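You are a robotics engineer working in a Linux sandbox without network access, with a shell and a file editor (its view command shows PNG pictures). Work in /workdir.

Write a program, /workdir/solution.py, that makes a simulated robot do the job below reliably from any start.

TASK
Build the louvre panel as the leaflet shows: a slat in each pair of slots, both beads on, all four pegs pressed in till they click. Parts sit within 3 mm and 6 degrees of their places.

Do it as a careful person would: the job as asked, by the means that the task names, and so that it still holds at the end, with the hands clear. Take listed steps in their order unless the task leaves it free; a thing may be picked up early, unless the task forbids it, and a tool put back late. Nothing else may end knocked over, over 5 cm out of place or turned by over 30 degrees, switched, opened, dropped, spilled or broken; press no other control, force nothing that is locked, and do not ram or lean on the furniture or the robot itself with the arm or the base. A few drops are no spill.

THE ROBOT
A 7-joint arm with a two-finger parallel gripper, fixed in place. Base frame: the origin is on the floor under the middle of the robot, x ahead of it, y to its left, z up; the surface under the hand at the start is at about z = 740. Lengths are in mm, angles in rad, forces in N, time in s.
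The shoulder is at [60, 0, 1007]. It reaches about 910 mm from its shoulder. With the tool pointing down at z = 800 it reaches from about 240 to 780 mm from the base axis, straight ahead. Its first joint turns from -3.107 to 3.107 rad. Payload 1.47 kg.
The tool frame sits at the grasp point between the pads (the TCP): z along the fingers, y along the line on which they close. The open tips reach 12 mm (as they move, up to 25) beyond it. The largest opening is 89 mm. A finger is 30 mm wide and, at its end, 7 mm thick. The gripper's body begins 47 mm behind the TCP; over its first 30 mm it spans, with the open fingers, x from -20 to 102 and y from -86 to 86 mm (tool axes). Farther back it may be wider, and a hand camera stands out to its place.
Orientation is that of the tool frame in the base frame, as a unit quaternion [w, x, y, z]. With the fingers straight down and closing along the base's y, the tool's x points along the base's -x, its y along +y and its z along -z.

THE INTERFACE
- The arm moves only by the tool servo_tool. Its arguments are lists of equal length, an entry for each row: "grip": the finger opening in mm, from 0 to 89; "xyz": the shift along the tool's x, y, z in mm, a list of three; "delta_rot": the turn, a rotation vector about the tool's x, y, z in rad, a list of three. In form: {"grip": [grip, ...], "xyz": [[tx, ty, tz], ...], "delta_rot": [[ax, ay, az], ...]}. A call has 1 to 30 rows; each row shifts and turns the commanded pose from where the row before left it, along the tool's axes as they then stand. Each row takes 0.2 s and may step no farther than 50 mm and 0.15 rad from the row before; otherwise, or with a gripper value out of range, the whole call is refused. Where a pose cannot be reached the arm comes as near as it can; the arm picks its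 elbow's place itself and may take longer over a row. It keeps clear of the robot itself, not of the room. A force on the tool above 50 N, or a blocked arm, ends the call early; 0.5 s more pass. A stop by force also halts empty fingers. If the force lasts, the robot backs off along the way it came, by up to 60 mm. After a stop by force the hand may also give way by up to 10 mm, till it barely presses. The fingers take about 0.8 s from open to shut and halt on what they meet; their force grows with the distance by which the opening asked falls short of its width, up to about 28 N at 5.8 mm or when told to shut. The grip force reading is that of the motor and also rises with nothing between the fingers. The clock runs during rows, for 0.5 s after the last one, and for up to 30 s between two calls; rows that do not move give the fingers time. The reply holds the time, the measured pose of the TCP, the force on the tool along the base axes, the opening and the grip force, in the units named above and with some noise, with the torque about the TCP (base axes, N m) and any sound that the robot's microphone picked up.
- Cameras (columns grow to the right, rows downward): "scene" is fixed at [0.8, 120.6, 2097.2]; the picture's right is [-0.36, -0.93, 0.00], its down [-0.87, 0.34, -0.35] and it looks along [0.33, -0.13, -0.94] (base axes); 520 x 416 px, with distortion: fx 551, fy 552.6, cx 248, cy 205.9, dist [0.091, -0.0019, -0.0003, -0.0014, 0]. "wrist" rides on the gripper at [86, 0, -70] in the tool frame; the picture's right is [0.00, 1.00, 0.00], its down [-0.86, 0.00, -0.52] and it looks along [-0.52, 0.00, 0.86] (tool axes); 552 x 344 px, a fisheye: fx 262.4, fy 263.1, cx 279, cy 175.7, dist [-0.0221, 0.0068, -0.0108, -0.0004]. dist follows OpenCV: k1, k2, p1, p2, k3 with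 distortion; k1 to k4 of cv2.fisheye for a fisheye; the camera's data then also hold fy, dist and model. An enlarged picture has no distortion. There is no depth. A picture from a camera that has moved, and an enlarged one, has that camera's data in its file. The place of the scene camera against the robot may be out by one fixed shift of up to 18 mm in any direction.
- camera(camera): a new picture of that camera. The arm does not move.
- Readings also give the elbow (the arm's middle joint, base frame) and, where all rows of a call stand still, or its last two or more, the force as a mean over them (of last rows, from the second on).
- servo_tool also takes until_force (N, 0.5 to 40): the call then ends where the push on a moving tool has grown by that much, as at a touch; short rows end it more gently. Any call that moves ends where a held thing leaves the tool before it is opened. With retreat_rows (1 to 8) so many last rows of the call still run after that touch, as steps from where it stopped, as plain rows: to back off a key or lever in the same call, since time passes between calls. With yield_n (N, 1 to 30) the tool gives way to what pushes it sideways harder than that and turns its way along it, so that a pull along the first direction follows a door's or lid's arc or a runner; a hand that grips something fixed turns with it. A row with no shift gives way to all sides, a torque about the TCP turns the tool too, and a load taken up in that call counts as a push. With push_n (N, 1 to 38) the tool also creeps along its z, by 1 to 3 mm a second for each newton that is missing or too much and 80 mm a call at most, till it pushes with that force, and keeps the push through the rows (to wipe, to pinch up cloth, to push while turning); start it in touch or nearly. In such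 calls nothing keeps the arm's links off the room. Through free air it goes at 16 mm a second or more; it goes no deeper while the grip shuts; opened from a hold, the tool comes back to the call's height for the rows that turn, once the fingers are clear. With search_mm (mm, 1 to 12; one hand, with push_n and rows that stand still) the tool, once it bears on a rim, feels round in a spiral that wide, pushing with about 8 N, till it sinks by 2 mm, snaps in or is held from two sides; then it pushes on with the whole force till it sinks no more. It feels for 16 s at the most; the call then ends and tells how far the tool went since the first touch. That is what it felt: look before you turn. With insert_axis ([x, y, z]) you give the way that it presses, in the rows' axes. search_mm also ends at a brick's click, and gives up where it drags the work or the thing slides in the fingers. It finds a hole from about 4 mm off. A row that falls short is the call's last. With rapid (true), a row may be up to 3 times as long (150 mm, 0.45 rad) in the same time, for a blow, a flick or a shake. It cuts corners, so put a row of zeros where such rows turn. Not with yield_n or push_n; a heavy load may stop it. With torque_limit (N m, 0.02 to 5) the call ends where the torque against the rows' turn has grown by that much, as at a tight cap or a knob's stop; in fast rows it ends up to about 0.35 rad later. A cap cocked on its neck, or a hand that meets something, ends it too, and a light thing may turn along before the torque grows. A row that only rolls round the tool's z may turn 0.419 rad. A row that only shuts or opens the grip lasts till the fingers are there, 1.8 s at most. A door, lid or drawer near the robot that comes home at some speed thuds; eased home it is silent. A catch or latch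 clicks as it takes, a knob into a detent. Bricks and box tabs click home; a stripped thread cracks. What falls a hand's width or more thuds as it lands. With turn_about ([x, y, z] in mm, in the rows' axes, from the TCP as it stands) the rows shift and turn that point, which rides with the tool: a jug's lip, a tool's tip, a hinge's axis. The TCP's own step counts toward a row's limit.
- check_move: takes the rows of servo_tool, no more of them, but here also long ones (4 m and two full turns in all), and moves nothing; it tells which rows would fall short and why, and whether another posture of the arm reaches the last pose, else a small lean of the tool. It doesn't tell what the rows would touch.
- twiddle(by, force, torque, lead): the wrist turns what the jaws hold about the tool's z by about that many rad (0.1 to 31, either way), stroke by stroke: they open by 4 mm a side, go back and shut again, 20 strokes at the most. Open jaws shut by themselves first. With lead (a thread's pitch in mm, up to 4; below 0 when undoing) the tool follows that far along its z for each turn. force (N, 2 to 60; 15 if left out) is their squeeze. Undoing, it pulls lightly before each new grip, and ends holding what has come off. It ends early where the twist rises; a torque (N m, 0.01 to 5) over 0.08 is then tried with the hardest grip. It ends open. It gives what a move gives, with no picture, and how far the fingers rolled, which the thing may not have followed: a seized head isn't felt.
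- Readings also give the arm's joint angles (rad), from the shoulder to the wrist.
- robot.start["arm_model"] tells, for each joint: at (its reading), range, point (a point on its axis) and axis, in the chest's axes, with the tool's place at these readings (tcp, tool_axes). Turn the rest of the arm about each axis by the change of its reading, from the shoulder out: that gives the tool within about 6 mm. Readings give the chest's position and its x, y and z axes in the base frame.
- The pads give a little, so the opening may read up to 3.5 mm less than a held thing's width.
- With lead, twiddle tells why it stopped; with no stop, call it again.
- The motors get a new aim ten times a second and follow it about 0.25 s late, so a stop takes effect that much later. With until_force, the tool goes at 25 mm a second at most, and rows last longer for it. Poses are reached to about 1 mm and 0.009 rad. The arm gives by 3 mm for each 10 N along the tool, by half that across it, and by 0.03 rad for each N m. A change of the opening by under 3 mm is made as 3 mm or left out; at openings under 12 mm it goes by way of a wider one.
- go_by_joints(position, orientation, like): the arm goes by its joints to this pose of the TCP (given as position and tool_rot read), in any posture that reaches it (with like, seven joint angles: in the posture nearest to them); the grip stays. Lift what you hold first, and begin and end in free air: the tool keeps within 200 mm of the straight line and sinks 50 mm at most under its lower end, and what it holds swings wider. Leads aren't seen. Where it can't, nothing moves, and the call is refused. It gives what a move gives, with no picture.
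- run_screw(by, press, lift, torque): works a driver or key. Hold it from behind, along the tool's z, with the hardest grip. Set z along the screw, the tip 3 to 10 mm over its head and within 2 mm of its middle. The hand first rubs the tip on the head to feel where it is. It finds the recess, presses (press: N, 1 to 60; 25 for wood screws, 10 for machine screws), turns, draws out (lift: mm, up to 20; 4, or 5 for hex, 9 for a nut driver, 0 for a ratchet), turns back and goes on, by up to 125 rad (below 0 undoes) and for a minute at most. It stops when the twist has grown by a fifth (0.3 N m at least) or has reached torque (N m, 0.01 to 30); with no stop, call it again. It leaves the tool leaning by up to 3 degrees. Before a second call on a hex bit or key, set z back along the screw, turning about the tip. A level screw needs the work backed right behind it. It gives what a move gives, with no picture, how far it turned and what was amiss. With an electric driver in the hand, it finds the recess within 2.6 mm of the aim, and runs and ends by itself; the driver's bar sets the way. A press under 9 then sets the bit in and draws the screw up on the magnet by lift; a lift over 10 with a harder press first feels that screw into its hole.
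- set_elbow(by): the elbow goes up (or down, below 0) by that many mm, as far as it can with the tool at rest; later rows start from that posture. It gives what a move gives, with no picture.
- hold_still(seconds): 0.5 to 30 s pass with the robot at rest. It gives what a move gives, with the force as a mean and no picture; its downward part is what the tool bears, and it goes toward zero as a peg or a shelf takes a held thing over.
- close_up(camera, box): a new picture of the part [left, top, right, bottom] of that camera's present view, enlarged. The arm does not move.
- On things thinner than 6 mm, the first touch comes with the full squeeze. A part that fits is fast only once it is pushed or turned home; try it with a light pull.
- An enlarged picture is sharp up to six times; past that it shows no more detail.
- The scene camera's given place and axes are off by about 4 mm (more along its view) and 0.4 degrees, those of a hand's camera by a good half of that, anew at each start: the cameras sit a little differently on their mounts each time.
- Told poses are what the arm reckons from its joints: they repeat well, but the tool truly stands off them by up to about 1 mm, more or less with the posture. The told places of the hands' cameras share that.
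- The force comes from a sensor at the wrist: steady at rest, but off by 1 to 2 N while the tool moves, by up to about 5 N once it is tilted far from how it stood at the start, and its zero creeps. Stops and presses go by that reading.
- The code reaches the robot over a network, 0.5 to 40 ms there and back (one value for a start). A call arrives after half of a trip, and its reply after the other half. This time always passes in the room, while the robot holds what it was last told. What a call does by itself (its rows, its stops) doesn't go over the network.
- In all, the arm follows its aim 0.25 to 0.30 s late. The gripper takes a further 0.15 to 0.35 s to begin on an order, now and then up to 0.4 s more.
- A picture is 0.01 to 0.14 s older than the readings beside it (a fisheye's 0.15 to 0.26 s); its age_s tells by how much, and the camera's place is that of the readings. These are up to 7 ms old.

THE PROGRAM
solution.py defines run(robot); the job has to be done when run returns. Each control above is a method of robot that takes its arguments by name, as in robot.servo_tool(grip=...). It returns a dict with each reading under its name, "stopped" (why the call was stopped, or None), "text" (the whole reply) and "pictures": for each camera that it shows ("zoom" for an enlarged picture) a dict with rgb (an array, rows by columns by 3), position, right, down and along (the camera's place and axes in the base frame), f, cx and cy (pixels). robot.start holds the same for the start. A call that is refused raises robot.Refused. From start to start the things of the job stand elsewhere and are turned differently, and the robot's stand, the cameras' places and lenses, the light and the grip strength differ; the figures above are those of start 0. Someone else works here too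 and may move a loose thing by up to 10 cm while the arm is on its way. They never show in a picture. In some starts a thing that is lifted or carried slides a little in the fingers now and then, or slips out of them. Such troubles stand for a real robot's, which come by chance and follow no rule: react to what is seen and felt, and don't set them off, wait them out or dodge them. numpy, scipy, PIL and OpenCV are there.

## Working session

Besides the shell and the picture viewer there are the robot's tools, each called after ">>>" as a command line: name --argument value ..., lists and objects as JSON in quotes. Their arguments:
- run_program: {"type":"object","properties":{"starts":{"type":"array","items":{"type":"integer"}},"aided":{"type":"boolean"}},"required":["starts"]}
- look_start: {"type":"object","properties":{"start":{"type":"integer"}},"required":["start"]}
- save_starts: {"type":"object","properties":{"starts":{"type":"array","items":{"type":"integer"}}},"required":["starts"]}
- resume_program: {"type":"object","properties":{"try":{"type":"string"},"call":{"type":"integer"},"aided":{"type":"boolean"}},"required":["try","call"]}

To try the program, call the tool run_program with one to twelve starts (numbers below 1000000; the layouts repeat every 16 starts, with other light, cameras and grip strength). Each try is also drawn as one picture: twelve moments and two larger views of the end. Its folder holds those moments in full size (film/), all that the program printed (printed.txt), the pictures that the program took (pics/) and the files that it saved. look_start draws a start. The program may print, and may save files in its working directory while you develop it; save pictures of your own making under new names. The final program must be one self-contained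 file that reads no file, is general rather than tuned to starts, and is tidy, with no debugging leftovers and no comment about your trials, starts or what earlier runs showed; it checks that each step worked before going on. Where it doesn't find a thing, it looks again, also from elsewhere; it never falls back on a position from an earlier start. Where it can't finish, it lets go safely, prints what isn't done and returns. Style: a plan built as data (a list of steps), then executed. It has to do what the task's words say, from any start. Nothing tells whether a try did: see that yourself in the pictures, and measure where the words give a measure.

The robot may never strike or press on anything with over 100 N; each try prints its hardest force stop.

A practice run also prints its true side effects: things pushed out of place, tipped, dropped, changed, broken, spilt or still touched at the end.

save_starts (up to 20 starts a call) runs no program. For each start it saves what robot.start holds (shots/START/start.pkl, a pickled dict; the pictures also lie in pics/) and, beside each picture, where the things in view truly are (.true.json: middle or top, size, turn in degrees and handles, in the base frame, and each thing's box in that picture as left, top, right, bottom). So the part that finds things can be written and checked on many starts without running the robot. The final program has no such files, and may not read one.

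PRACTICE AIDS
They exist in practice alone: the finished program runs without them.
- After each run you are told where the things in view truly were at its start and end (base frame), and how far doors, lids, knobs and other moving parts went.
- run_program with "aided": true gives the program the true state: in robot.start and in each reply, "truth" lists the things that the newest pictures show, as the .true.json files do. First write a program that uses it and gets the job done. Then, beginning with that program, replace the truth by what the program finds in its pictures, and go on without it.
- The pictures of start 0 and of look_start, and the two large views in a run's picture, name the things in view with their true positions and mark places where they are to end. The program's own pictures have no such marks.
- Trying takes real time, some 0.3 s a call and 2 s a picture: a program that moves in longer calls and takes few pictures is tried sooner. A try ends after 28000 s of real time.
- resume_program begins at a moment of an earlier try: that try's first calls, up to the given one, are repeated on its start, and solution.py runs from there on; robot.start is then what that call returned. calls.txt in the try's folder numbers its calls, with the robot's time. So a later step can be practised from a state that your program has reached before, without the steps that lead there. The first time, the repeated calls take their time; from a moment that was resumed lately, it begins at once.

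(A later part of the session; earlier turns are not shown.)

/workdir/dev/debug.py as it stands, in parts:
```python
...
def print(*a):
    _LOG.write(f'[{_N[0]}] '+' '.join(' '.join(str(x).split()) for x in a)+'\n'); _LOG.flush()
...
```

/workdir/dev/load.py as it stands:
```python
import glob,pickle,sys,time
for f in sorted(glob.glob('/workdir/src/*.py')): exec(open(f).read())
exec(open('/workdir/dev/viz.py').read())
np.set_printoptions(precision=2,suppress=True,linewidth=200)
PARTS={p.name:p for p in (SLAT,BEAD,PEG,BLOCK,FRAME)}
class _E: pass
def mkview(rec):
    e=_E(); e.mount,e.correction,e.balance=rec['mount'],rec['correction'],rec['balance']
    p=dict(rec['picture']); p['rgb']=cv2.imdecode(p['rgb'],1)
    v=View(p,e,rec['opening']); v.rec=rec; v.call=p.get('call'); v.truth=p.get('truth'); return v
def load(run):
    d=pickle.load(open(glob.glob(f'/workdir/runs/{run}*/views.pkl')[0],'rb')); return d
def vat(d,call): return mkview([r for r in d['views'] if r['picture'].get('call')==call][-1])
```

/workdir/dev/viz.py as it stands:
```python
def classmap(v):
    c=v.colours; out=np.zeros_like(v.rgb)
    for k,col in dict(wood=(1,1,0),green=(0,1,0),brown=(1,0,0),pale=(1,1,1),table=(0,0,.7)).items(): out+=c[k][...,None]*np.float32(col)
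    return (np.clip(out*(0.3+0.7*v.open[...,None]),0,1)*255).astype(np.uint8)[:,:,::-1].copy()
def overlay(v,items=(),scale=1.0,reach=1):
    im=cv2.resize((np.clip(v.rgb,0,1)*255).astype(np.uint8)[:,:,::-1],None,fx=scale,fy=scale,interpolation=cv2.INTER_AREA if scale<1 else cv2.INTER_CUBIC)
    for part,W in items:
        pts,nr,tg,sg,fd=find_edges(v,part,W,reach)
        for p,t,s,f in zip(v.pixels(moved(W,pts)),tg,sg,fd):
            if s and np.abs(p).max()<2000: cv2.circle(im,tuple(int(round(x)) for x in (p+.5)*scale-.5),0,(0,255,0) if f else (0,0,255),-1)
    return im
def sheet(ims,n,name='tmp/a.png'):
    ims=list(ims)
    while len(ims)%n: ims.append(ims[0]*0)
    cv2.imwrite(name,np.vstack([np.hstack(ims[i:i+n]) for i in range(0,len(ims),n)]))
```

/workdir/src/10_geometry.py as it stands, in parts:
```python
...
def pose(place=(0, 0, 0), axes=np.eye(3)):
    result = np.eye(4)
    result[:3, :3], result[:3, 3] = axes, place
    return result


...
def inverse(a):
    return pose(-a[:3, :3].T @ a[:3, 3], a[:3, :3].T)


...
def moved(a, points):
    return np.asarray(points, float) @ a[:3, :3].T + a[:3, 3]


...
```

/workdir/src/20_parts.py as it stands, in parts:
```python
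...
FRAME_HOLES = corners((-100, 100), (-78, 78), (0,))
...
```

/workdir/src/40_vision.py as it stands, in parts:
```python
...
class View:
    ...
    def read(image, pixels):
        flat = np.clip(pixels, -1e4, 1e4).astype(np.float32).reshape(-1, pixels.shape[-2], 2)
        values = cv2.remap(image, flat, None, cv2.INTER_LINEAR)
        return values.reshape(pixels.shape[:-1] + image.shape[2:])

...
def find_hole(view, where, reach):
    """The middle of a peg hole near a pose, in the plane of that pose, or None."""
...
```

```bash
cd /workdir && grep -v ' hold_' runs/009_start8/log.txt | cut -c1-330 | sed -n 1,200p
```

```text
[0] == survey []
[1] . servo t 1.4 [297.8, 341.9, 1090.1] F [0.3, 0.4, 0.0] w 88.8    
[2] . go_by t 4.5 [387.7, 327.9, 1104.9] F [0.3, 0.1, 0.0] w 88.8    q=[0.757, -0.45, 0.024, 2.293, 0.007, 0.752, -0.007]
[5] . go_by t 7.9 [523.4, 1.1, 1104.1] F [0.2, 0.4, 0.0] w 88.8    q=[0.005, -0.447, -0.002, 2.29, -0.005, 0.757, 0.007]
[8] . go_by t 10.6 [387.6, -326.8, 1104.6] F [0.2, 0.2, 0.0] w 88.8    q=[-0.766, -0.452, -0.016, 2.295, -0.01, 0.754, 0.01]
[11] . go_by t 21.7 [496.6, -29.0, 941.7] F [-0.1, 0.1, 0.2] w 88.8    q=[-0.049, -0.084, 0.054, 2.218, -0.183, 1.007, 1.62]
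[14] . go_by t 25.4 [448.6, -24.2, 942.2] F [0.4, 0.4, 0.0] w 88.8    q=[-0.056, -0.525, -0.012, 2.779, 0.024, 0.433, -0.051]
[17] . go_by t 28.2 [543.7, -27.8, 927.3] F [-0.1, -0.3, -0.2] w 88.8    q=[-0.054, 0.176, -0.003, 1.922, 0.002, 1.164, -0.021]
[20] . go_by t 32.7 [496.3, -23.7, 941.2] F [0.0, 0.2, 0.0] w 88.8    q=[-0.129, -0.075, 0.003, 2.208, 0.185, 1.023, -1.67]
[22] stock 4 2.2s ['slat [504 343 763] 1.00', 'slat [503 376 763] 0.98', 'slat [503 311 763] 0.69', 'slat [501 215 763] 0.63', 'slat? [504 408 763] 0.61', 'slat? [502 279 763] 0.55', 'slat? [501 247 763] 0.51', 'slat? [516 426 743] 0.42', 'slat? [501 190 743] 0.37', 'peg? [549 267 746] 0.41']
[22] stock 7 2.9s ['block [ 478 -410 755] 0.98', 'slat? [500 215 763] 0.92', 'slat [501 279 763] 0.85', 'slat [499 247 763] 0.75', 'slat [502 311 763] 0.64', 'slat? [503 406 763] 0.60', 'slat? [500 218 743] 0.57', 'slat? [504 424 743] 0.56', 'slat? [503 374 763] 0.55', 'slat? [502 342 763] 0.51', 'bead [ 665 -334 747] 0.96', 'be
[22] stock 10 2.8s ['block [ 476 -409 755] 0.73', 'bead [ 663 -332 747] 0.97', 'bead [ 503 -248 747] 0.68', 'peg [ 616 -144 746] 0.97', 'peg [ 378 -309 746] 0.93', 'peg [ 480 -322 746] 0.91', 'peg [ 327 -308 746] 0.90']
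[22] == fit_slat [0]
[23] . go_by t 45.1 [488.3, 330.5, 949.7] F [-0.1, 0.3, -0.2] w 88.8    q=[0.229, 0.0, 0.428, 2.272, 0.0, 0.414, -0.002]
[25] stock 25 0.7s ['slat [504 375 763] 0.92', 'slat [505 407 763] 0.91', 'slat [503 311 763] 0.88', 'slat [503 343 763] 0.88', 'slat [501 279 763] 0.76', 'slat [501 247 763] 0.66', 'slat? [501 215 763] 0.57']
[26] . servo t 48.2 [488.2, 330.6, 949.6] F [0.0, 0.2, -0.2] w 38.4   {'mean force': [0.03, 0.34, -0.23]} 
[27] . go_by t 49.7 [503.4, 342.7, 844.1] F [-0.3, 0.3, -0.2] w 38.4    q=[0.642, 0.435, 0.016, 1.831, -0.007, 0.873, 0.681]
[29] measure take slat grade 0.94 [0.51 0.86 0. ] [ 0. 0. -0.14]
[30] . servo t 52.9 [503.5, 343.2, 840.0] F [0.2, 0.3, 0.0] w 18.5    
[31] . servo t 55.8 [503.6, 343.4, 794.0] F [0.2, 0.5, 0.0] w 18.5 touch   
[32] . servo t 57.1 [503.6, 343.6, 794.1] F [0.2, 1.1, 0.1] w 7.2   {'mean force': [0.18, 0.81, 0.03]} 
[33] . servo t 59.5 [503.5, 343.0, 844.6] F [-0.1, 0.2, -0.4] w 6.7    
[34] . servo t 60.5 [503.3, 343.1, 864.9] F [0.1, 0.6, -0.5] w 6.7    
[35] . go_by t 63.5 [496.0, 41.0, 848.3] F [-0.2, 0.7, -0.4] w 6.7    q=[-0.08, 0.157, -0.08, 2.278, 0.773, 0.967, -0.677]
[37] measure check_hold slat grade 0.79 [-0.58 0.27 -0.78] [ 0.37 0.36 -0.24]
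[38] . servo t 66.1 [497.0, 41.6, 823.2] F [0.0, 0.3, -0.1] w 6.7    
[40] measure check_hold slat grade 0.72 [-2.69 0. 0.57] [0.07 0.85 0.05]
[41] . servo t 68.2 [500.3, 44.1, 819.5] F [0.0, 0.4, -0.1] w 6.7    
[42] . servo t 70.0 [500.6, 46.7, 815.8] F [-0.3, 0.2, 0.9] w 7.2 touch stopped in row 6: the force on the tool changed by as much as was asked; the commanded pose now lies on the ro {'stopped in row 6': "the force on the tool changed by as much as was asked; the commanded pose now lies on the row's line, as far along as the too
[43] . servo t 71.1 [499.8, 40.6, 824.1] F [-0.3, 0.4, -0.3] w 6.7    
[45] measure check_hold slat grade 0.74 [ 1.69 -0.01 -0.48] [-0.01 0.09 0. ]
[46] . servo t 73.3 [498.4, 44.2, 819.2] F [0.3, 0.1, 0.0] w 6.7    
[47] . servo t 76.0 [497.7, 53.1, 806.4] F [0.1, 0.1, 0.0] w 6.7 touch   
[48] . servo t 79.0 [499.2, 68.4, 784.2] F [-3.4, -1.6, 5.0] w 6.7 touch   
[49] . servo t 80.5 [499.1, 68.4, 784.2] F [0.0, 0.1, 0.0] w 12.7   {'mean force': [-0.1, 0.12, 0.01]} 
[50] . servo t 82.5 [498.1, 40.8, 823.3] F [-0.4, 0.7, -0.2] w 12.7    
[52] measure fit_slat slat grade 0.87 [-2.45 -0.14 6.15] [ 0. -10.16 0.04]
[52] == fit_slat [1]
[53] . servo t 85.3 [498.2, 40.9, 823.3] F [-0.1, 0.7, -0.2] w 88.8   {'mean force': [-0.11, 0.63, -0.2]} 
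[54] . servo t 86.3 [497.7, 40.7, 843.0] F [0.0, 0.4, 0.1] w 88.8    
[55] . go_by t 88.7 [489.0, 361.9, 950.0] F [0.2, 0.4, 0.1] w 88.8    q=[0.639, 0.063, 0.061, 2.197, 0.0, 0.426, -0.003]
[57] stock 57 0.8s ['slat [505 408 763] 0.93', 'slat [502 312 763] 0.87', 'slat [504 376 763] 0.80', 'slat [502 280 763] 0.71', 'slat? [501 216 763] 0.70', 'slat? [501 248 763] 0.60', 'slat? [506 315 743] 0.34']
[58] . servo t 92.9 [488.3, 362.7, 949.8] F [-0.1, 0.4, 0.1] w 37.9   {'mean force': [-0.1, 0.4, -0.03]} 
[59] . go_by t 94.4 [504.1, 375.6, 844.1] F [0.0, 0.4, 0.1] w 37.9    q=[0.721, 0.504, -0.023, 1.721, 0.016, 0.922, 0.716]
[61] measure take slat grade 0.90 [-0.02 0.31 0. ] [0. 0. 0.04]
[62] . servo t 97.6 [504.6, 376.1, 839.0] F [-0.1, 0.3, 0.1] w 18.0    
[63] . servo t 100.5 [504.5, 375.7, 793.4] F [-0.2, 0.2, 0.2] w 18.0 touch   
[64] . servo t 101.7 [504.4, 375.7, 793.5] F [-0.4, 0.3, 0.3] w 7.2   {'mean force': [-0.33, 0.27, 0.26]} 
[65] . servo t 104.0 [504.3, 376.3, 844.5] F [-0.1, 0.1, -0.1] w 6.7    
[66] . servo t 105.0 [504.6, 376.6, 864.8] F [-0.1, 0.2, -0.1] w 6.7    
[67] . go_by t 107.3 [495.1, 4.3, 868.7] F [-0.1, 0.1, -0.2] w 6.7    q=[-0.218, 0.136, -0.035, 2.234, 0.7, 1.056, -0.677]
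[68] . servo t 108.2 [495.1, 4.0, 849.0] F [-0.1, -0.3, 0.2] w 6.7    
[70] measure check_hold slat grade 0.80 [-0.54 0.28 -1.29] [ 0.37 0.7 -0.24]
[71] . servo t 111.0 [496.1, 5.0, 821.8] F [-0.1, 0.4, -0.1] w 6.7    
[73] measure check_hold slat grade 0.68 [-3.25 0.04 0.33] [0.01 1.39 0.04]
[74] . servo t 113.2 [500.8, 8.2, 819.0] F [0.0, 0.1, 0.1] w 6.7    
[75] . servo t 115.0 [499.7, 10.9, 814.7] F [-0.3, 0.4, 0.2] w 7.2 touch stopped in row 6: the force on the tool changed by as much as was asked; the commanded pose now lies on the ro {'stopped in row 6': "the force on the tool changed by as much as was asked; the commanded pose now lies on the row's line, as far along as the to
[76] . servo t 116.1 [500.4, 5.0, 823.5] F [0.0, 0.2, 0.0] w 6.7    
[78] measure check_hold slat grade 0.73 [ 0.21 -0.05 -0.09] [ 0.02 0.42 -0.01]
[79] . servo t 118.1 [499.9, 7.9, 819.2] F [-0.1, 0.3, 0.1] w 6.7    
[80] . servo t 119.8 [499.7, 10.2, 815.0] F [-0.2, 0.2, 0.0] w 6.7 touch stopped in row 6: the force on the tool changed by as much as was asked; the commanded pose now lies on the ro {'stopped in row 6': "the force on the tool changed by as much as was asked; the commanded pose now lies on the row's line, as far along as the to
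[81] . servo t 120.9 [500.1, 4.9, 822.5] F [-0.1, 0.1, -0.1] w 6.7    
[83] measure check_hold slat grade 0.69 [-1.67 -0.02 0.21] [0.03 0.76 0.02]
[84] . servo t 123.0 [503.2, 7.9, 819.2] F [-0.1, 0.2, 0.0] w 6.7    
[85] . servo t 124.6 [503.5, 9.8, 816.5] F [-0.2, 0.2, 0.1] w 7.2 touch stopped in row 5: the force on the tool changed by as much as was asked; the commanded pose now lies on the ro {'stopped in row 5': "the force on the tool changed by as much as was asked; the commanded pose now lies on the row's line, as far along as the too
[86] . servo t 125.5 [502.8, 4.8, 822.9] F [0.1, 0.3, -0.3] w 6.7    
[88] measure check_hold slat grade 0.65 [ 0.41 -0.01 -0.23] [ 0.06 0.71 -0.01]
[89] . servo t 127.5 [501.0, 8.4, 818.4] F [0.0, 0.0, -0.1] w 6.7    
[90] . servo t 129.2 [500.9, 10.1, 815.7] F [0.0, 0.2, 0.0] w 7.2 touch stopped in row 6: the force on the tool changed by as much as was asked; the commanded pose now lies on the ro {'stopped in row 6': "the force on the tool changed by as much as was asked; the commanded pose now lies on the row's line, as far along as the too
[91] . servo t 130.4 [502.1, 5.0, 822.7] F [-0.2, 0.4, -0.2] w 6.7    
[93] measure check_hold slat grade 0.69 [ 0.22 -0.01 -0.2 ] [ 0.08 0.59 -0.02]
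[94] . servo t 132.4 [501.6, 9.4, 818.8] F [-0.2, 0.2, -0.3] w 6.7    
[95] . servo t 133.8 [501.5, 10.7, 816.5] F [-0.3, 0.3, 0.2] w 6.7 touch stopped in row 5: the force on the tool changed by as much as was asked; the commanded pose now lies on the ro {'stopped in row 5': "the force on the tool changed by as much as was asked; the commanded pose now lies on the row's line, as far along as the to
[96] . servo t 134.7 [502.2, 4.9, 822.9] F [-0.2, 0.2, -0.1] w 6.7    
[98] measure check_hold slat grade 0.74 [ 1.75 0.02 -0.28] [ 0. -0.62 -0.01]
[99] . servo t 136.7 [500.1, 7.3, 817.6] F [-0.1, 0.2, -0.1] w 6.7    
[100] . servo t 138.6 [499.6, 10.9, 813.8] F [0.0, 0.3, 0.0] w 7.2 touch stopped in row 7: the force on the tool changed by as much as was asked; the commanded pose now lies on the ro {'stopped in row 7': "the force on the tool changed by as much as was asked; the commanded pose now lies on the row's line, as far along as the to
[101] . servo t 139.8 [500.9, 4.9, 822.8] F [0.1, 0.1, -0.1] w 6.7    
[101] TROUBLE the slat does not enter its slots
[101] == fit_slat [1]
[102] . servo t 140.7 [500.1, 5.4, 842.3] F [0.2, 0.2, -0.2] w 6.7    
[103] . go_by t 141.5 [499.7, 5.3, 847.1] F [0.0, 0.4, -0.1] w 6.7    q=[-0.211, 0.232, -0.031, 2.166, 0.661, 1.079, -0.661]
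[105] measure check_hold slat grade 0.76 [ 2.78 -0.01 -0.43] [-0.06 -0.65 0.02]
[106] . servo t 144.1 [496.6, 5.3, 822.4] F [-0.2, 0.1, -0.2] w 6.7    
[108] measure check_hold slat grade 0.65 [-3.83 -0.02 0.64] [ 0.11 1.4 -0.04]
[109] . servo t 146.3 [501.8, 8.4, 818.7] F [-0.1, 0.3, -0.2] w 6.7    
[110] . servo t 148.1 [500.6, 11.1, 814.9] F [0.1, 0.4, -0.2] w 7.2 touch stopped in row 6: the force on the tool changed by as much as was asked; the commanded pose now lies on the ro {'stopped in row 6': "the force on the tool changed by as much as was asked; the commanded pose now lies on the row's line, as far along as the t
[111] . servo t 149.2 [501.0, 5.3, 823.0] F [0.0, 0.3, -0.4] w 6.7    
[113] measure check_hold slat grade 0.72 [ 2.16 0. -0.61] [-0.1 -0.1 0.03]
[114] . servo t 151.2 [499.1, 8.5, 818.3] F [-0.2, 0.0, -0.1] w 6.7    
[115] . servo t 153.9 [498.7, 17.2, 805.6] F [0.5, 0.1, -0.1] w 6.7 touch   
[116] . servo t 156.8 [499.5, 32.6, 783.9] F [-2.2, -1.3, 4.8] w 6.7 touch   
[117] . servo t 158.7 [499.4, 32.7, 784.0] F [0.0, 0.3, 0.0] w 12.7   {'mean force': [0.09, 0.32, 0.04]} 
[118] . servo t 160.6 [498.5, 4.8, 822.7] F [-0.2, 0.3, -0.3] w 12.7    
[120] measure fit_slat slat grade 0.74 [-0.09 -0.23 4.31] [-0. -5.97 -0.04]
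[120] == fit_slat [2]
[121] . servo t 163.6 [498.3, 5.1, 822.3] F [-0.2, 0.2, -0.3] w 88.8   {'mean force': [-0.15, 0.23, -0.29]} 
[122] . servo t 164.6 [498.6, 5.0, 842.2] F [0.1, 0.2, -0.4] w 88.8    
[123] . go_by t 167.2 [490.3, 393.7, 950.1] F [0.1, 0.2, -0.3] w 88.8    q=[0.712, 0.129, 0.03, 2.114, -0.002, 0.442, -0.005]
[125] stock 125 0.7s ['slat [503 311 763] 0.91', 'slat [505 407 763] 0.90', 'slat? [502 247 763] 0.64', 'slat? [501 215 763] 0.61', 'slat? [502 279 763] 0.56', 'slat? [508 311 743] 0.38']
[126] . servo t 171.4 [489.4, 394.6, 950.0] F [-0.2, 0.3, 0.0] w 38.4   {'mean force': [0.05, 0.33, -0.25]} 
[127] . go_by t 173.0 [504.8, 407.4, 844.0] F [0.0, 0.2, 0.1] w 38.4    q=[0.735, 0.571, 0.009, 1.614, -0.005, 0.956, 0.768]
[129] measure take slat grade 0.89 [-0.32 0.45 0. ] [0. 0. 0.02]
[130] . servo t 176.3 [504.4, 408.1, 839.5] F [-0.3, 0.0, 0.2] w 18.5    
[131] . servo t 179.3 [504.3, 408.3, 793.9] F [-0.3, 0.3, 0.2] w 18.5 touch   
[132] . servo t 180.6 [504.2, 408.3, 793.6] F [-0.1, 0.3, 0.0] w 6.7   {'mean force': [-0.04, 0.29, 0.01]} 
[133] . servo t 182.9 [504.5, 407.7, 844.9] F [0.0, 0.2, 0.1] w 6.7    
[134] . servo t 183.9 [504.0, 407.9, 863.9] F [-0.2, 0.3, -0.4] w 6.7    
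[135] . go_by t 186.5 [494.3, -31.8, 868.5] F [0.1, 0.3, -0.2] w 6.7    q=[-0.325, 0.171, -0.012, 2.185, 0.656, 1.105, -0.716]
[136] . servo t 187.4 [494.4, -31.7, 849.1] F [-0.1, -0.2, -0.2] w 6.7    
[138] measure check_hold slat grade 0.77 [ 0.11 0.27 -1.38] [ 0.18 0.47 -0.21]
[139] . servo t 190.0 [494.4, -30.3, 822.8] F [0.0, 0.2, -0.4] w 6.7    
[141] measure check_hold slat grade 0.73 [-4.93 0.08 0.72] [-0.08 1.98 -0.01]
[142] . servo t 192.2 [500.0, -28.1, 818.5] F [-0.1, 0.0, -0.1] w 6.7    
[143] . servo t 194.1 [501.3, -26.2, 816.0] F [0.1, 0.2, -0.3] w 7.2 touch stopped in row 6: the force on the tool changed by as much as was asked; the commanded pose now lies on the ro {'stopped in row 6': "the force on the tool changed by as much as was asked; the commanded pose now lies on the row's line, as far along as the 
[144] . servo t 195.2 [500.5, -30.8, 823.0] F [-0.1, 0.0, -0.2] w 6.7    
[146] measure check_hold slat grade 0.71 [ 2.2 -0.04 -0.43] [0.05 0.03 0.01]
[147] . servo t 197.2 [498.6, -27.8, 819.5] F [-0.4, 0.1, -0.5] w 6.7    
[148] . servo t 199.0 [498.2, -24.9, 814.6] F [-0.3, 0.6, -0.3] w 6.7 touch stopped in row 7: the force on the tool changed by as much as was asked; the commanded pose now lies on the ro {'stopped in row 7': "the force on the tool changed by as much as was asked; the commanded pose now lies on the row's line, as far along as the
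[149] . servo t 200.1 [498.5, -31.0, 822.9] F [0.2, 0.2, -0.2] w 6.7    
[151] measure check_hold slat grade 0.72 [-1.21 -0.03 0.08] [0.02 0.53 0.02]
[152] . servo t 202.1 [500.8, -28.1, 818.8] F [-0.1, 0.0, 0.1] w 6.7    
[153] . servo t 203.9 [501.9, -25.3, 815.7] F [-0.6, 0.4, 0.8] w 7.2 touch stopped in row 6: the force on the tool changed by as much as was asked; the commanded pose now lies on the ro {'stopped in row 6': "the force on the tool changed by as much as was asked; the commanded pose now lies on the row's line, as far along as the 
[154] . servo t 205.1 [500.0, -31.2, 823.6] F [-0.1, 0.1, -0.4] w 6.7    
[156] measure check_hold slat grade 0.73 [ 0.11 0.04 -0.19] [-0.04 0.83 -0. ]
[157] . servo t 207.1 [500.0, -27.7, 819.0] F [0.0, 0.2, -0.3] w 6.7    
[158] . servo t 208.8 [498.7, -25.4, 814.9] F [-0.1, 0.3, 0.0] w 6.7 touch stopped in row 6: the force on the tool changed by as much as was asked; the commanded pose now lies on the ro {'stopped in row 6': "the force on the tool changed by as much as was asked; the commanded pose now lies on the row's line, as far along as the 
[159] . servo t 209.9 [500.9, -31.0, 823.2] F [-0.2, 0.2, -0.3] w 6.7    
[161] measure check_hold slat grade 0.75 [ 0.49 0.02 -0.31] [ 0. 0.12 -0.01]
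[162] . servo t 211.9 [500.3, -26.5, 818.4] F [-0.3, 0.2, -0.3] w 6.7    
[163] . servo t 213.5 [499.8, -25.0, 816.1] F [-0.3, 0.1, 0.0] w 6.7 touch stopped in row 5: the force on the tool changed by as much as was asked; the commanded pose now lies on the ro {'stopped in row 5': "the force on the tool changed by as much as was asked; the commanded pose now lies on the row's line, as far along as the 
[164] . servo t 214.6 [500.5, -30.3, 822.5] F [-0.2, 0.0, -0.4] w 6.7    
[166] measure check_hold slat grade 0.73 [-0.68 -0.03 0.1 ] [ 0.04 0.29 -0. ]
[167] . servo t 216.6 [501.0, -28.1, 817.4] F [-0.2, 0.5, -0.5] w 6.7    
[168] . servo t 218.2 [501.5, -26.8, 816.4] F [0.0, 0.3, 0.9] w 7.2 touch stopped in row 5: the force on the tool changed by as much as was asked; the commanded pose now lies on the ro {'stopped in row 5': "the force on the tool changed by as much as was asked; the commanded pose now lies on the row's line, as far along as the t
[169] . servo t 219.1 [500.5, -30.1, 822.7] F [-0.2, 0.4, -0.4] w 6.7    
[169] TROUBLE the slat does not enter its slots
[169] == fit_slat [2]
[170] . servo t 220.1 [500.7, -30.6, 842.2] F [-0.4, 0.3, -0.3] w 6.7    
[171] . go_by t 220.8 [500.6, -30.5, 847.9] F [-0.2, 0.2, -0.5] w 6.7    q=[-0.311, 0.264, -0.009, 2.117, 0.618, 1.124, -0.696]
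[173] measure check_hold slat grade 0.79 [ 4.16 -0. -0.59] [ 0.08 -1.42 -0.02]
[174] . servo t 223.4 [495.7, -29.8, 822.1] F [0.1, 0.0, -0.3] w 6.7    
[176] measure check_hold slat grade 0.67 [-4.44 -0.06 0.96] [0.15 1.4 0.01]
[177] . servo t 225.6 [500.6, -27.4, 818.4] F [-0.2, 0.1, -0.2] w 6.7    
[178] . servo t 227.4 [501.3, -25.1, 815.8] F [-0.1, 0.2, -0.3] w 7.2 touch stopped in row 6: the force on the tool changed by as much as was asked; the commanded pose now lies on the ro {'stopped in row 6': "the force on the tool changed by as much as was asked; the commanded pose now lies on the row's line, as far along as the
[179] . servo t 228.5 [500.6, -30.5, 822.6] F [-0.1, 0.2, -0.2] w 6.7    
[181] measure check_hold slat grade 0.71 [ 1.27 -0. -0.62] [ 0.05 0.39 -0.01]
[182] . servo t 230.5 [499.5, -27.2, 819.1] F [-0.4, 0.3, -0.4] w 6.7    
[183] . servo t 232.4 [499.0, -24.8, 814.5] F [-0.2, 0.3, -0.2] w 7.2 touch stopped in row 7: the force on the tool changed by as much as was asked; the commanded pose now lies on the ro {'stopped in row 7': "the force on the tool changed by as much as was asked; the commanded pose now lies on the row's line, as far along as the
[184] . servo t 233.5 [499.7, -30.4, 822.4] F [-0.2, 0.3, -0.4] w 6.7    
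[186] measure check_hold slat grade 0.75 [ 0.68 -0.02 -0.3 ] [0.03 0.27 0.02]
[187] . servo t 235.5 [499.8, -26.9, 818.1] F [-0.4, 0.2, -0.5] w 6.7    
[188] . servo t 237.3 [499.1, -24.8, 814.6] F [-0.2, 0.2, -0.4] w 6.7 touch stopped in row 6: the force on the tool changed by as much as was asked; the commanded pose now lies on the ro {'stopped in row 6': "the force on the tool changed by as much as was asked; the commanded pose now lies on the row's line, as far along as the
[189] . servo t 238.4 [499.3, -30.5, 822.3] F [-0.2, -0.1, -0.2] w 6.7    
[191] measure check_hold slat grade 0.69 [-2.1 -0.01 0.17] [ 0.05 1. -0.02]
[192] . servo t 240.4 [500.6, -27.2, 817.7] F [-0.5, 0.7, 0.0] w 6.7    
[193] . servo t 242.1 [499.4, -25.0, 814.7] F [-0.8, 0.3, 0.1] w 7.2 touch stopped in row 6: the force on the tool changed by as much as was asked; the commanded pose now lies on the ro {'stopped in row 6': "the force on the tool changed by as much as was asked; the commanded pose now lies on the row's line, as far along as the 
[194] . servo t 243.2 [501.5, -30.6, 822.0] F [-0.1, 0.1, -0.5] w 6.7    
[196] measure check_hold slat grade 0.71 [0.78 0.01 0.02] [ 0.02 -0.15 -0.02]
[197] . servo t 245.2 [500.1, -26.2, 818.5] F [0.0, 0.3, -0.6] w 6.7    
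[198] . servo t 246.7 [500.0, -24.4, 815.3] F [-0.3, 0.3, -0.3] w 6.7 touch stopped in row 5: the force on the tool changed by as much as was asked; the commanded pose now lies on the ro {'stopped in row 5': "the force on the tool changed by as much as was asked; the commanded pose now lies on the row's line, as far along as the
[199] . servo t 247.8 [500.7, -30.6, 822.6] F [-0.1, 0.1, -0.5] w 6.7    
[201] measure check_hold slat grade 0.67 [ 0.31 -0.02 0.11] [ 0.05 -0.27 -0.01]
[202] . servo t 249.8 [499.3, -28.2, 817.4] F [-0.3, 0.2, -0.7] w 6.7    
[203] . servo t 251.5 [499.2, -25.3, 814.2] F [-0.2, 0.6, -0.4] w 7.2 touch stopped in row 6: the force on the tool changed by as much as was asked; the commanded pose now lies on the ro {'stopped in row 6': "the force on the tool changed by as much as was asked; the commanded pose now lies on the row's line, as far along as the
[204] . servo t 252.6 [499.7, -30.9, 822.6] F [-0.3, 0.4, -0.5] w 6.7    
[204] TROUBLE the slat does not enter its slots
[204] frame (array([494.57, -23.09, 774.58]), np.float64(-91.12253597082795)) cpu 21.225496266
```

```bash
cd /workdir && cat > tmp/t1.py <<'EOF'
exec(open('dev/load.py').read())
d=load('009')
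ims=[]
for c in (37,40,138,141,52,120):
    v=vat(d,c); f=v.rec['fits'][-1]
    ims.append(overlay(v,[(PARTS[f[1]],f[6])],scale=0.9))
    print(c,f[6][:3,3],[t for t in (v.truth or []) if 'slat' in str(t)][:1] if c==37 else '')
print(type(v.truth), str(v.truth)[:1500])
sheet(ims,3)
EOF
python3 tmp/t1.py
```

```text
37 [495.62  58.21 823.26] [{'name': 'louvre slat', 'centre': [505.0, 408.0, 763.0], 'size': [7.0, 139.0, 35.0], 'yaw': -91.0, 'tilt': 0, 'foot_top_z': [746.0, 781.0]}]
40 [493.84  58.82 797.56] 
138 [494.73 -14.36 824.08] 
141 [489.8  -13.24 797.55] 
52 [494.18  82.12 763.65] 
120 [495.85  47.07 762.08] 
<class 'list'> [{'name': 'louvre slat', 'centre': [505.0, 408.0, 763.0], 'size': [7.0, 139.0, 35.0], 'yaw': -91.0, 'tilt': 0, 'foot_top_z': [746.0, 781.0]}, {'name': 'louvre slat', 'centre': [497.0, 50.0, 759.0], 'size': [7.0, 139.0, 35.0], 'yaw': -92.0, 'tilt': 36, 'foot_top_z': [743.0, 775.0]}, {'name': 'louvre slat', 'centre': [499.0, 86.0, 759.0], 'size': [7.0, 139.0, 35.0], 'yaw': -92.0, 'tilt': 36, 'foot_top_z': [743.0, 775.0]}, {'name': 'louvre slat', 'centre': [502.0, 312.0, 763.0], 'size': [7.0, 139.0, 35.0], 'yaw': -91.0, 'tilt': 0, 'foot_top_z': [746.0, 781.0]}, {'name': 'louvre slat', 'centre': [502.0, 280.0, 763.0], 'size': [7.0, 139.0, 35.0], 'yaw': -91.0, 'tilt': 0, 'foot_top_z': [746.0, 781.0]}, {'name': 'louvre slat', 'centre': [501.0, 248.0, 763.0], 'size': [7.0, 139.0, 35.0], 'yaw': -91.0, 'tilt': 0, 'foot_top_z': [746.0, 781.0]}, {'name': 'louvre slat', 'centre': [500.0, 216.0, 763.0], 'size': [7.0, 139.0, 35.0], 'yaw': -91.0, 'tilt': 0, 'foot_top_z': [746.0, 781.0]}, {'name': 'louvre bead', 'centre': [503.0, -248.0, 747.0], 'size': [283.0, 26.0, 14.0], 'yaw': -178.0, 'tilt': 0, 'foot_top_z': [740.0, 754.0]}, {'name': 'louvre bead', 'centre':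 [663.0, -332.0, 747.0], 'size': [283.0, 26.0, 14.0], 'yaw': 176.0, 'tilt': 0, 'foot_top_z': [740.0, 754.0]}, {'name': 'bead peg', 'centre': [326.0, -308.0, 746.0], 'size': [15.0, 15.0, 39.0], 'yaw': -167.0, 'tilt': 81, 'foot_top_z': [734.0, 758.0]}, {'name': 'bead peg', 'centre': [379.0, -308.0, 746.0], 'size': [15.0, 15.0, 39.0], '
```

View /workdir/tmp/a.png

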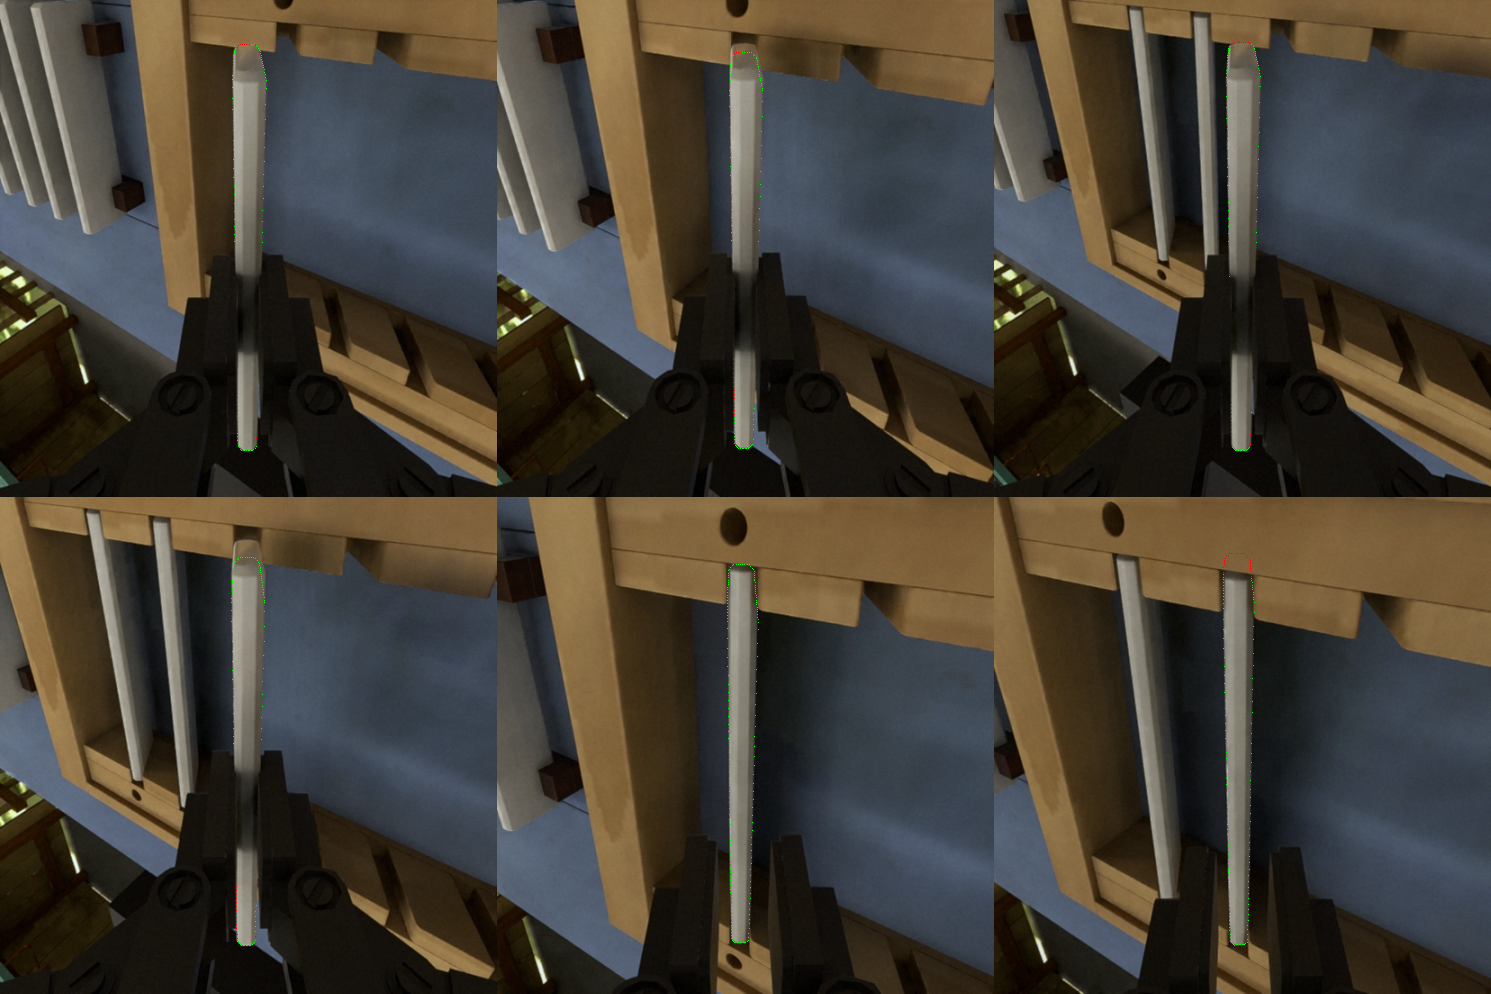

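```bash
cd /workdir && cat > tmp/t1.py <<'EOF'
exec(open('dev/load.py').read())
d=load('009'); F=d['frame']
for r in d['views']:
    c=r['picture']['call']
    if c in (13,16,19,22,37,40,45,52,70,73,98,113,120,138,141,176,201):
        v=mkview(r)
        hs=[(i,find_hole(v,F@pose(p),5)) for i,p in enumerate(FRAME_HOLES)]
        print(c,round(v.f),[(i,(moved(inverse(F),h)-FRAME_HOLES[i])[:2].round(2).tolist()) for i,h in hs if h is not None],[ (t['centre'],t['yaw']) for t in v.truth if 'frame' in t['name']])
EOF
python3 tmp/t1.py; cat shots/8/pics/000_scene.true.json | python3 -c "
import json,sys
d=json.load(sys.stdin)
print([t for t in (d if isinstance(d,list) else d.get('things')) if 'slat' not in t['name'] and 'peg' not in t['name'] and 'bead' not in t['name']])"
```

```text
13 404 [(0, [0.91, -0.85]), (1, [1.18, -3.4]), (2, [-2.2, -1.51]), (3, [-2.1, -3.39])] [([495.0, -23.0, 759.0], -91.0)]
16 404 [(0, [3.31, 0.53]), (1, [3.56, -1.93]), (2, [0.53, -0.14]), (3, [0.89, -1.99])] [([495.0, -23.0, 759.0], -91.0)]
19 404 [(0, [3.54, 0.7]), (1, [3.44, -2.08]), (2, [0.6, -0.12]), (3, [0.96, -2.38])] [([495.0, -23.0, 759.0], -91.0)]
22 404 [(0, [2.65, 3.21]), (1, [2.85, 1.16]), (2, [-0.26, 3.02]), (3, [0.18, 0.89])] [([495.0, -23.0, 759.0], -91.0)]
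37 465 [] [([495.0, -23.0, 759.0], -91.0)]
40 465 [] [([495.0, -23.0, 759.0], -91.0)]
45 475 [] [([495.0, -23.0, 759.0], -91.0)]
52 567 [(0, [-0.62, 2.04]), (1, [-0.14, 1.4])] [([495.0, -22.0, 759.0], -92.0)]
70 465 [] [([495.0, -22.0, 759.0], -92.0)]
73 465 [] [([495.0, -22.0, 759.0], -92.0)]
98 487 [] [([495.0, -22.0, 759.0], -92.0)]
113 486 [] [([495.0, -22.0, 759.0], -92.0)]
120 565 [(1, [-0.11, 1.22])] [([495.0, -22.0, 759.0], -92.0)]
138 465 [(0, [-0.66, 1.78])] [([495.0, -22.0, 759.0], -92.0)]
141 463 [(0, [-0.17, 1.95])] [([495.0, -22.0, 759.0], -92.0)]
176 466 [(0, [-0.79, 1.41])] [([495.0, -22.0, 759.0], -92.0)]
201 488 [(0, [-0.6, 1.66])] [([495.0, -22.0, 759.0], -92.0)]
[]
```

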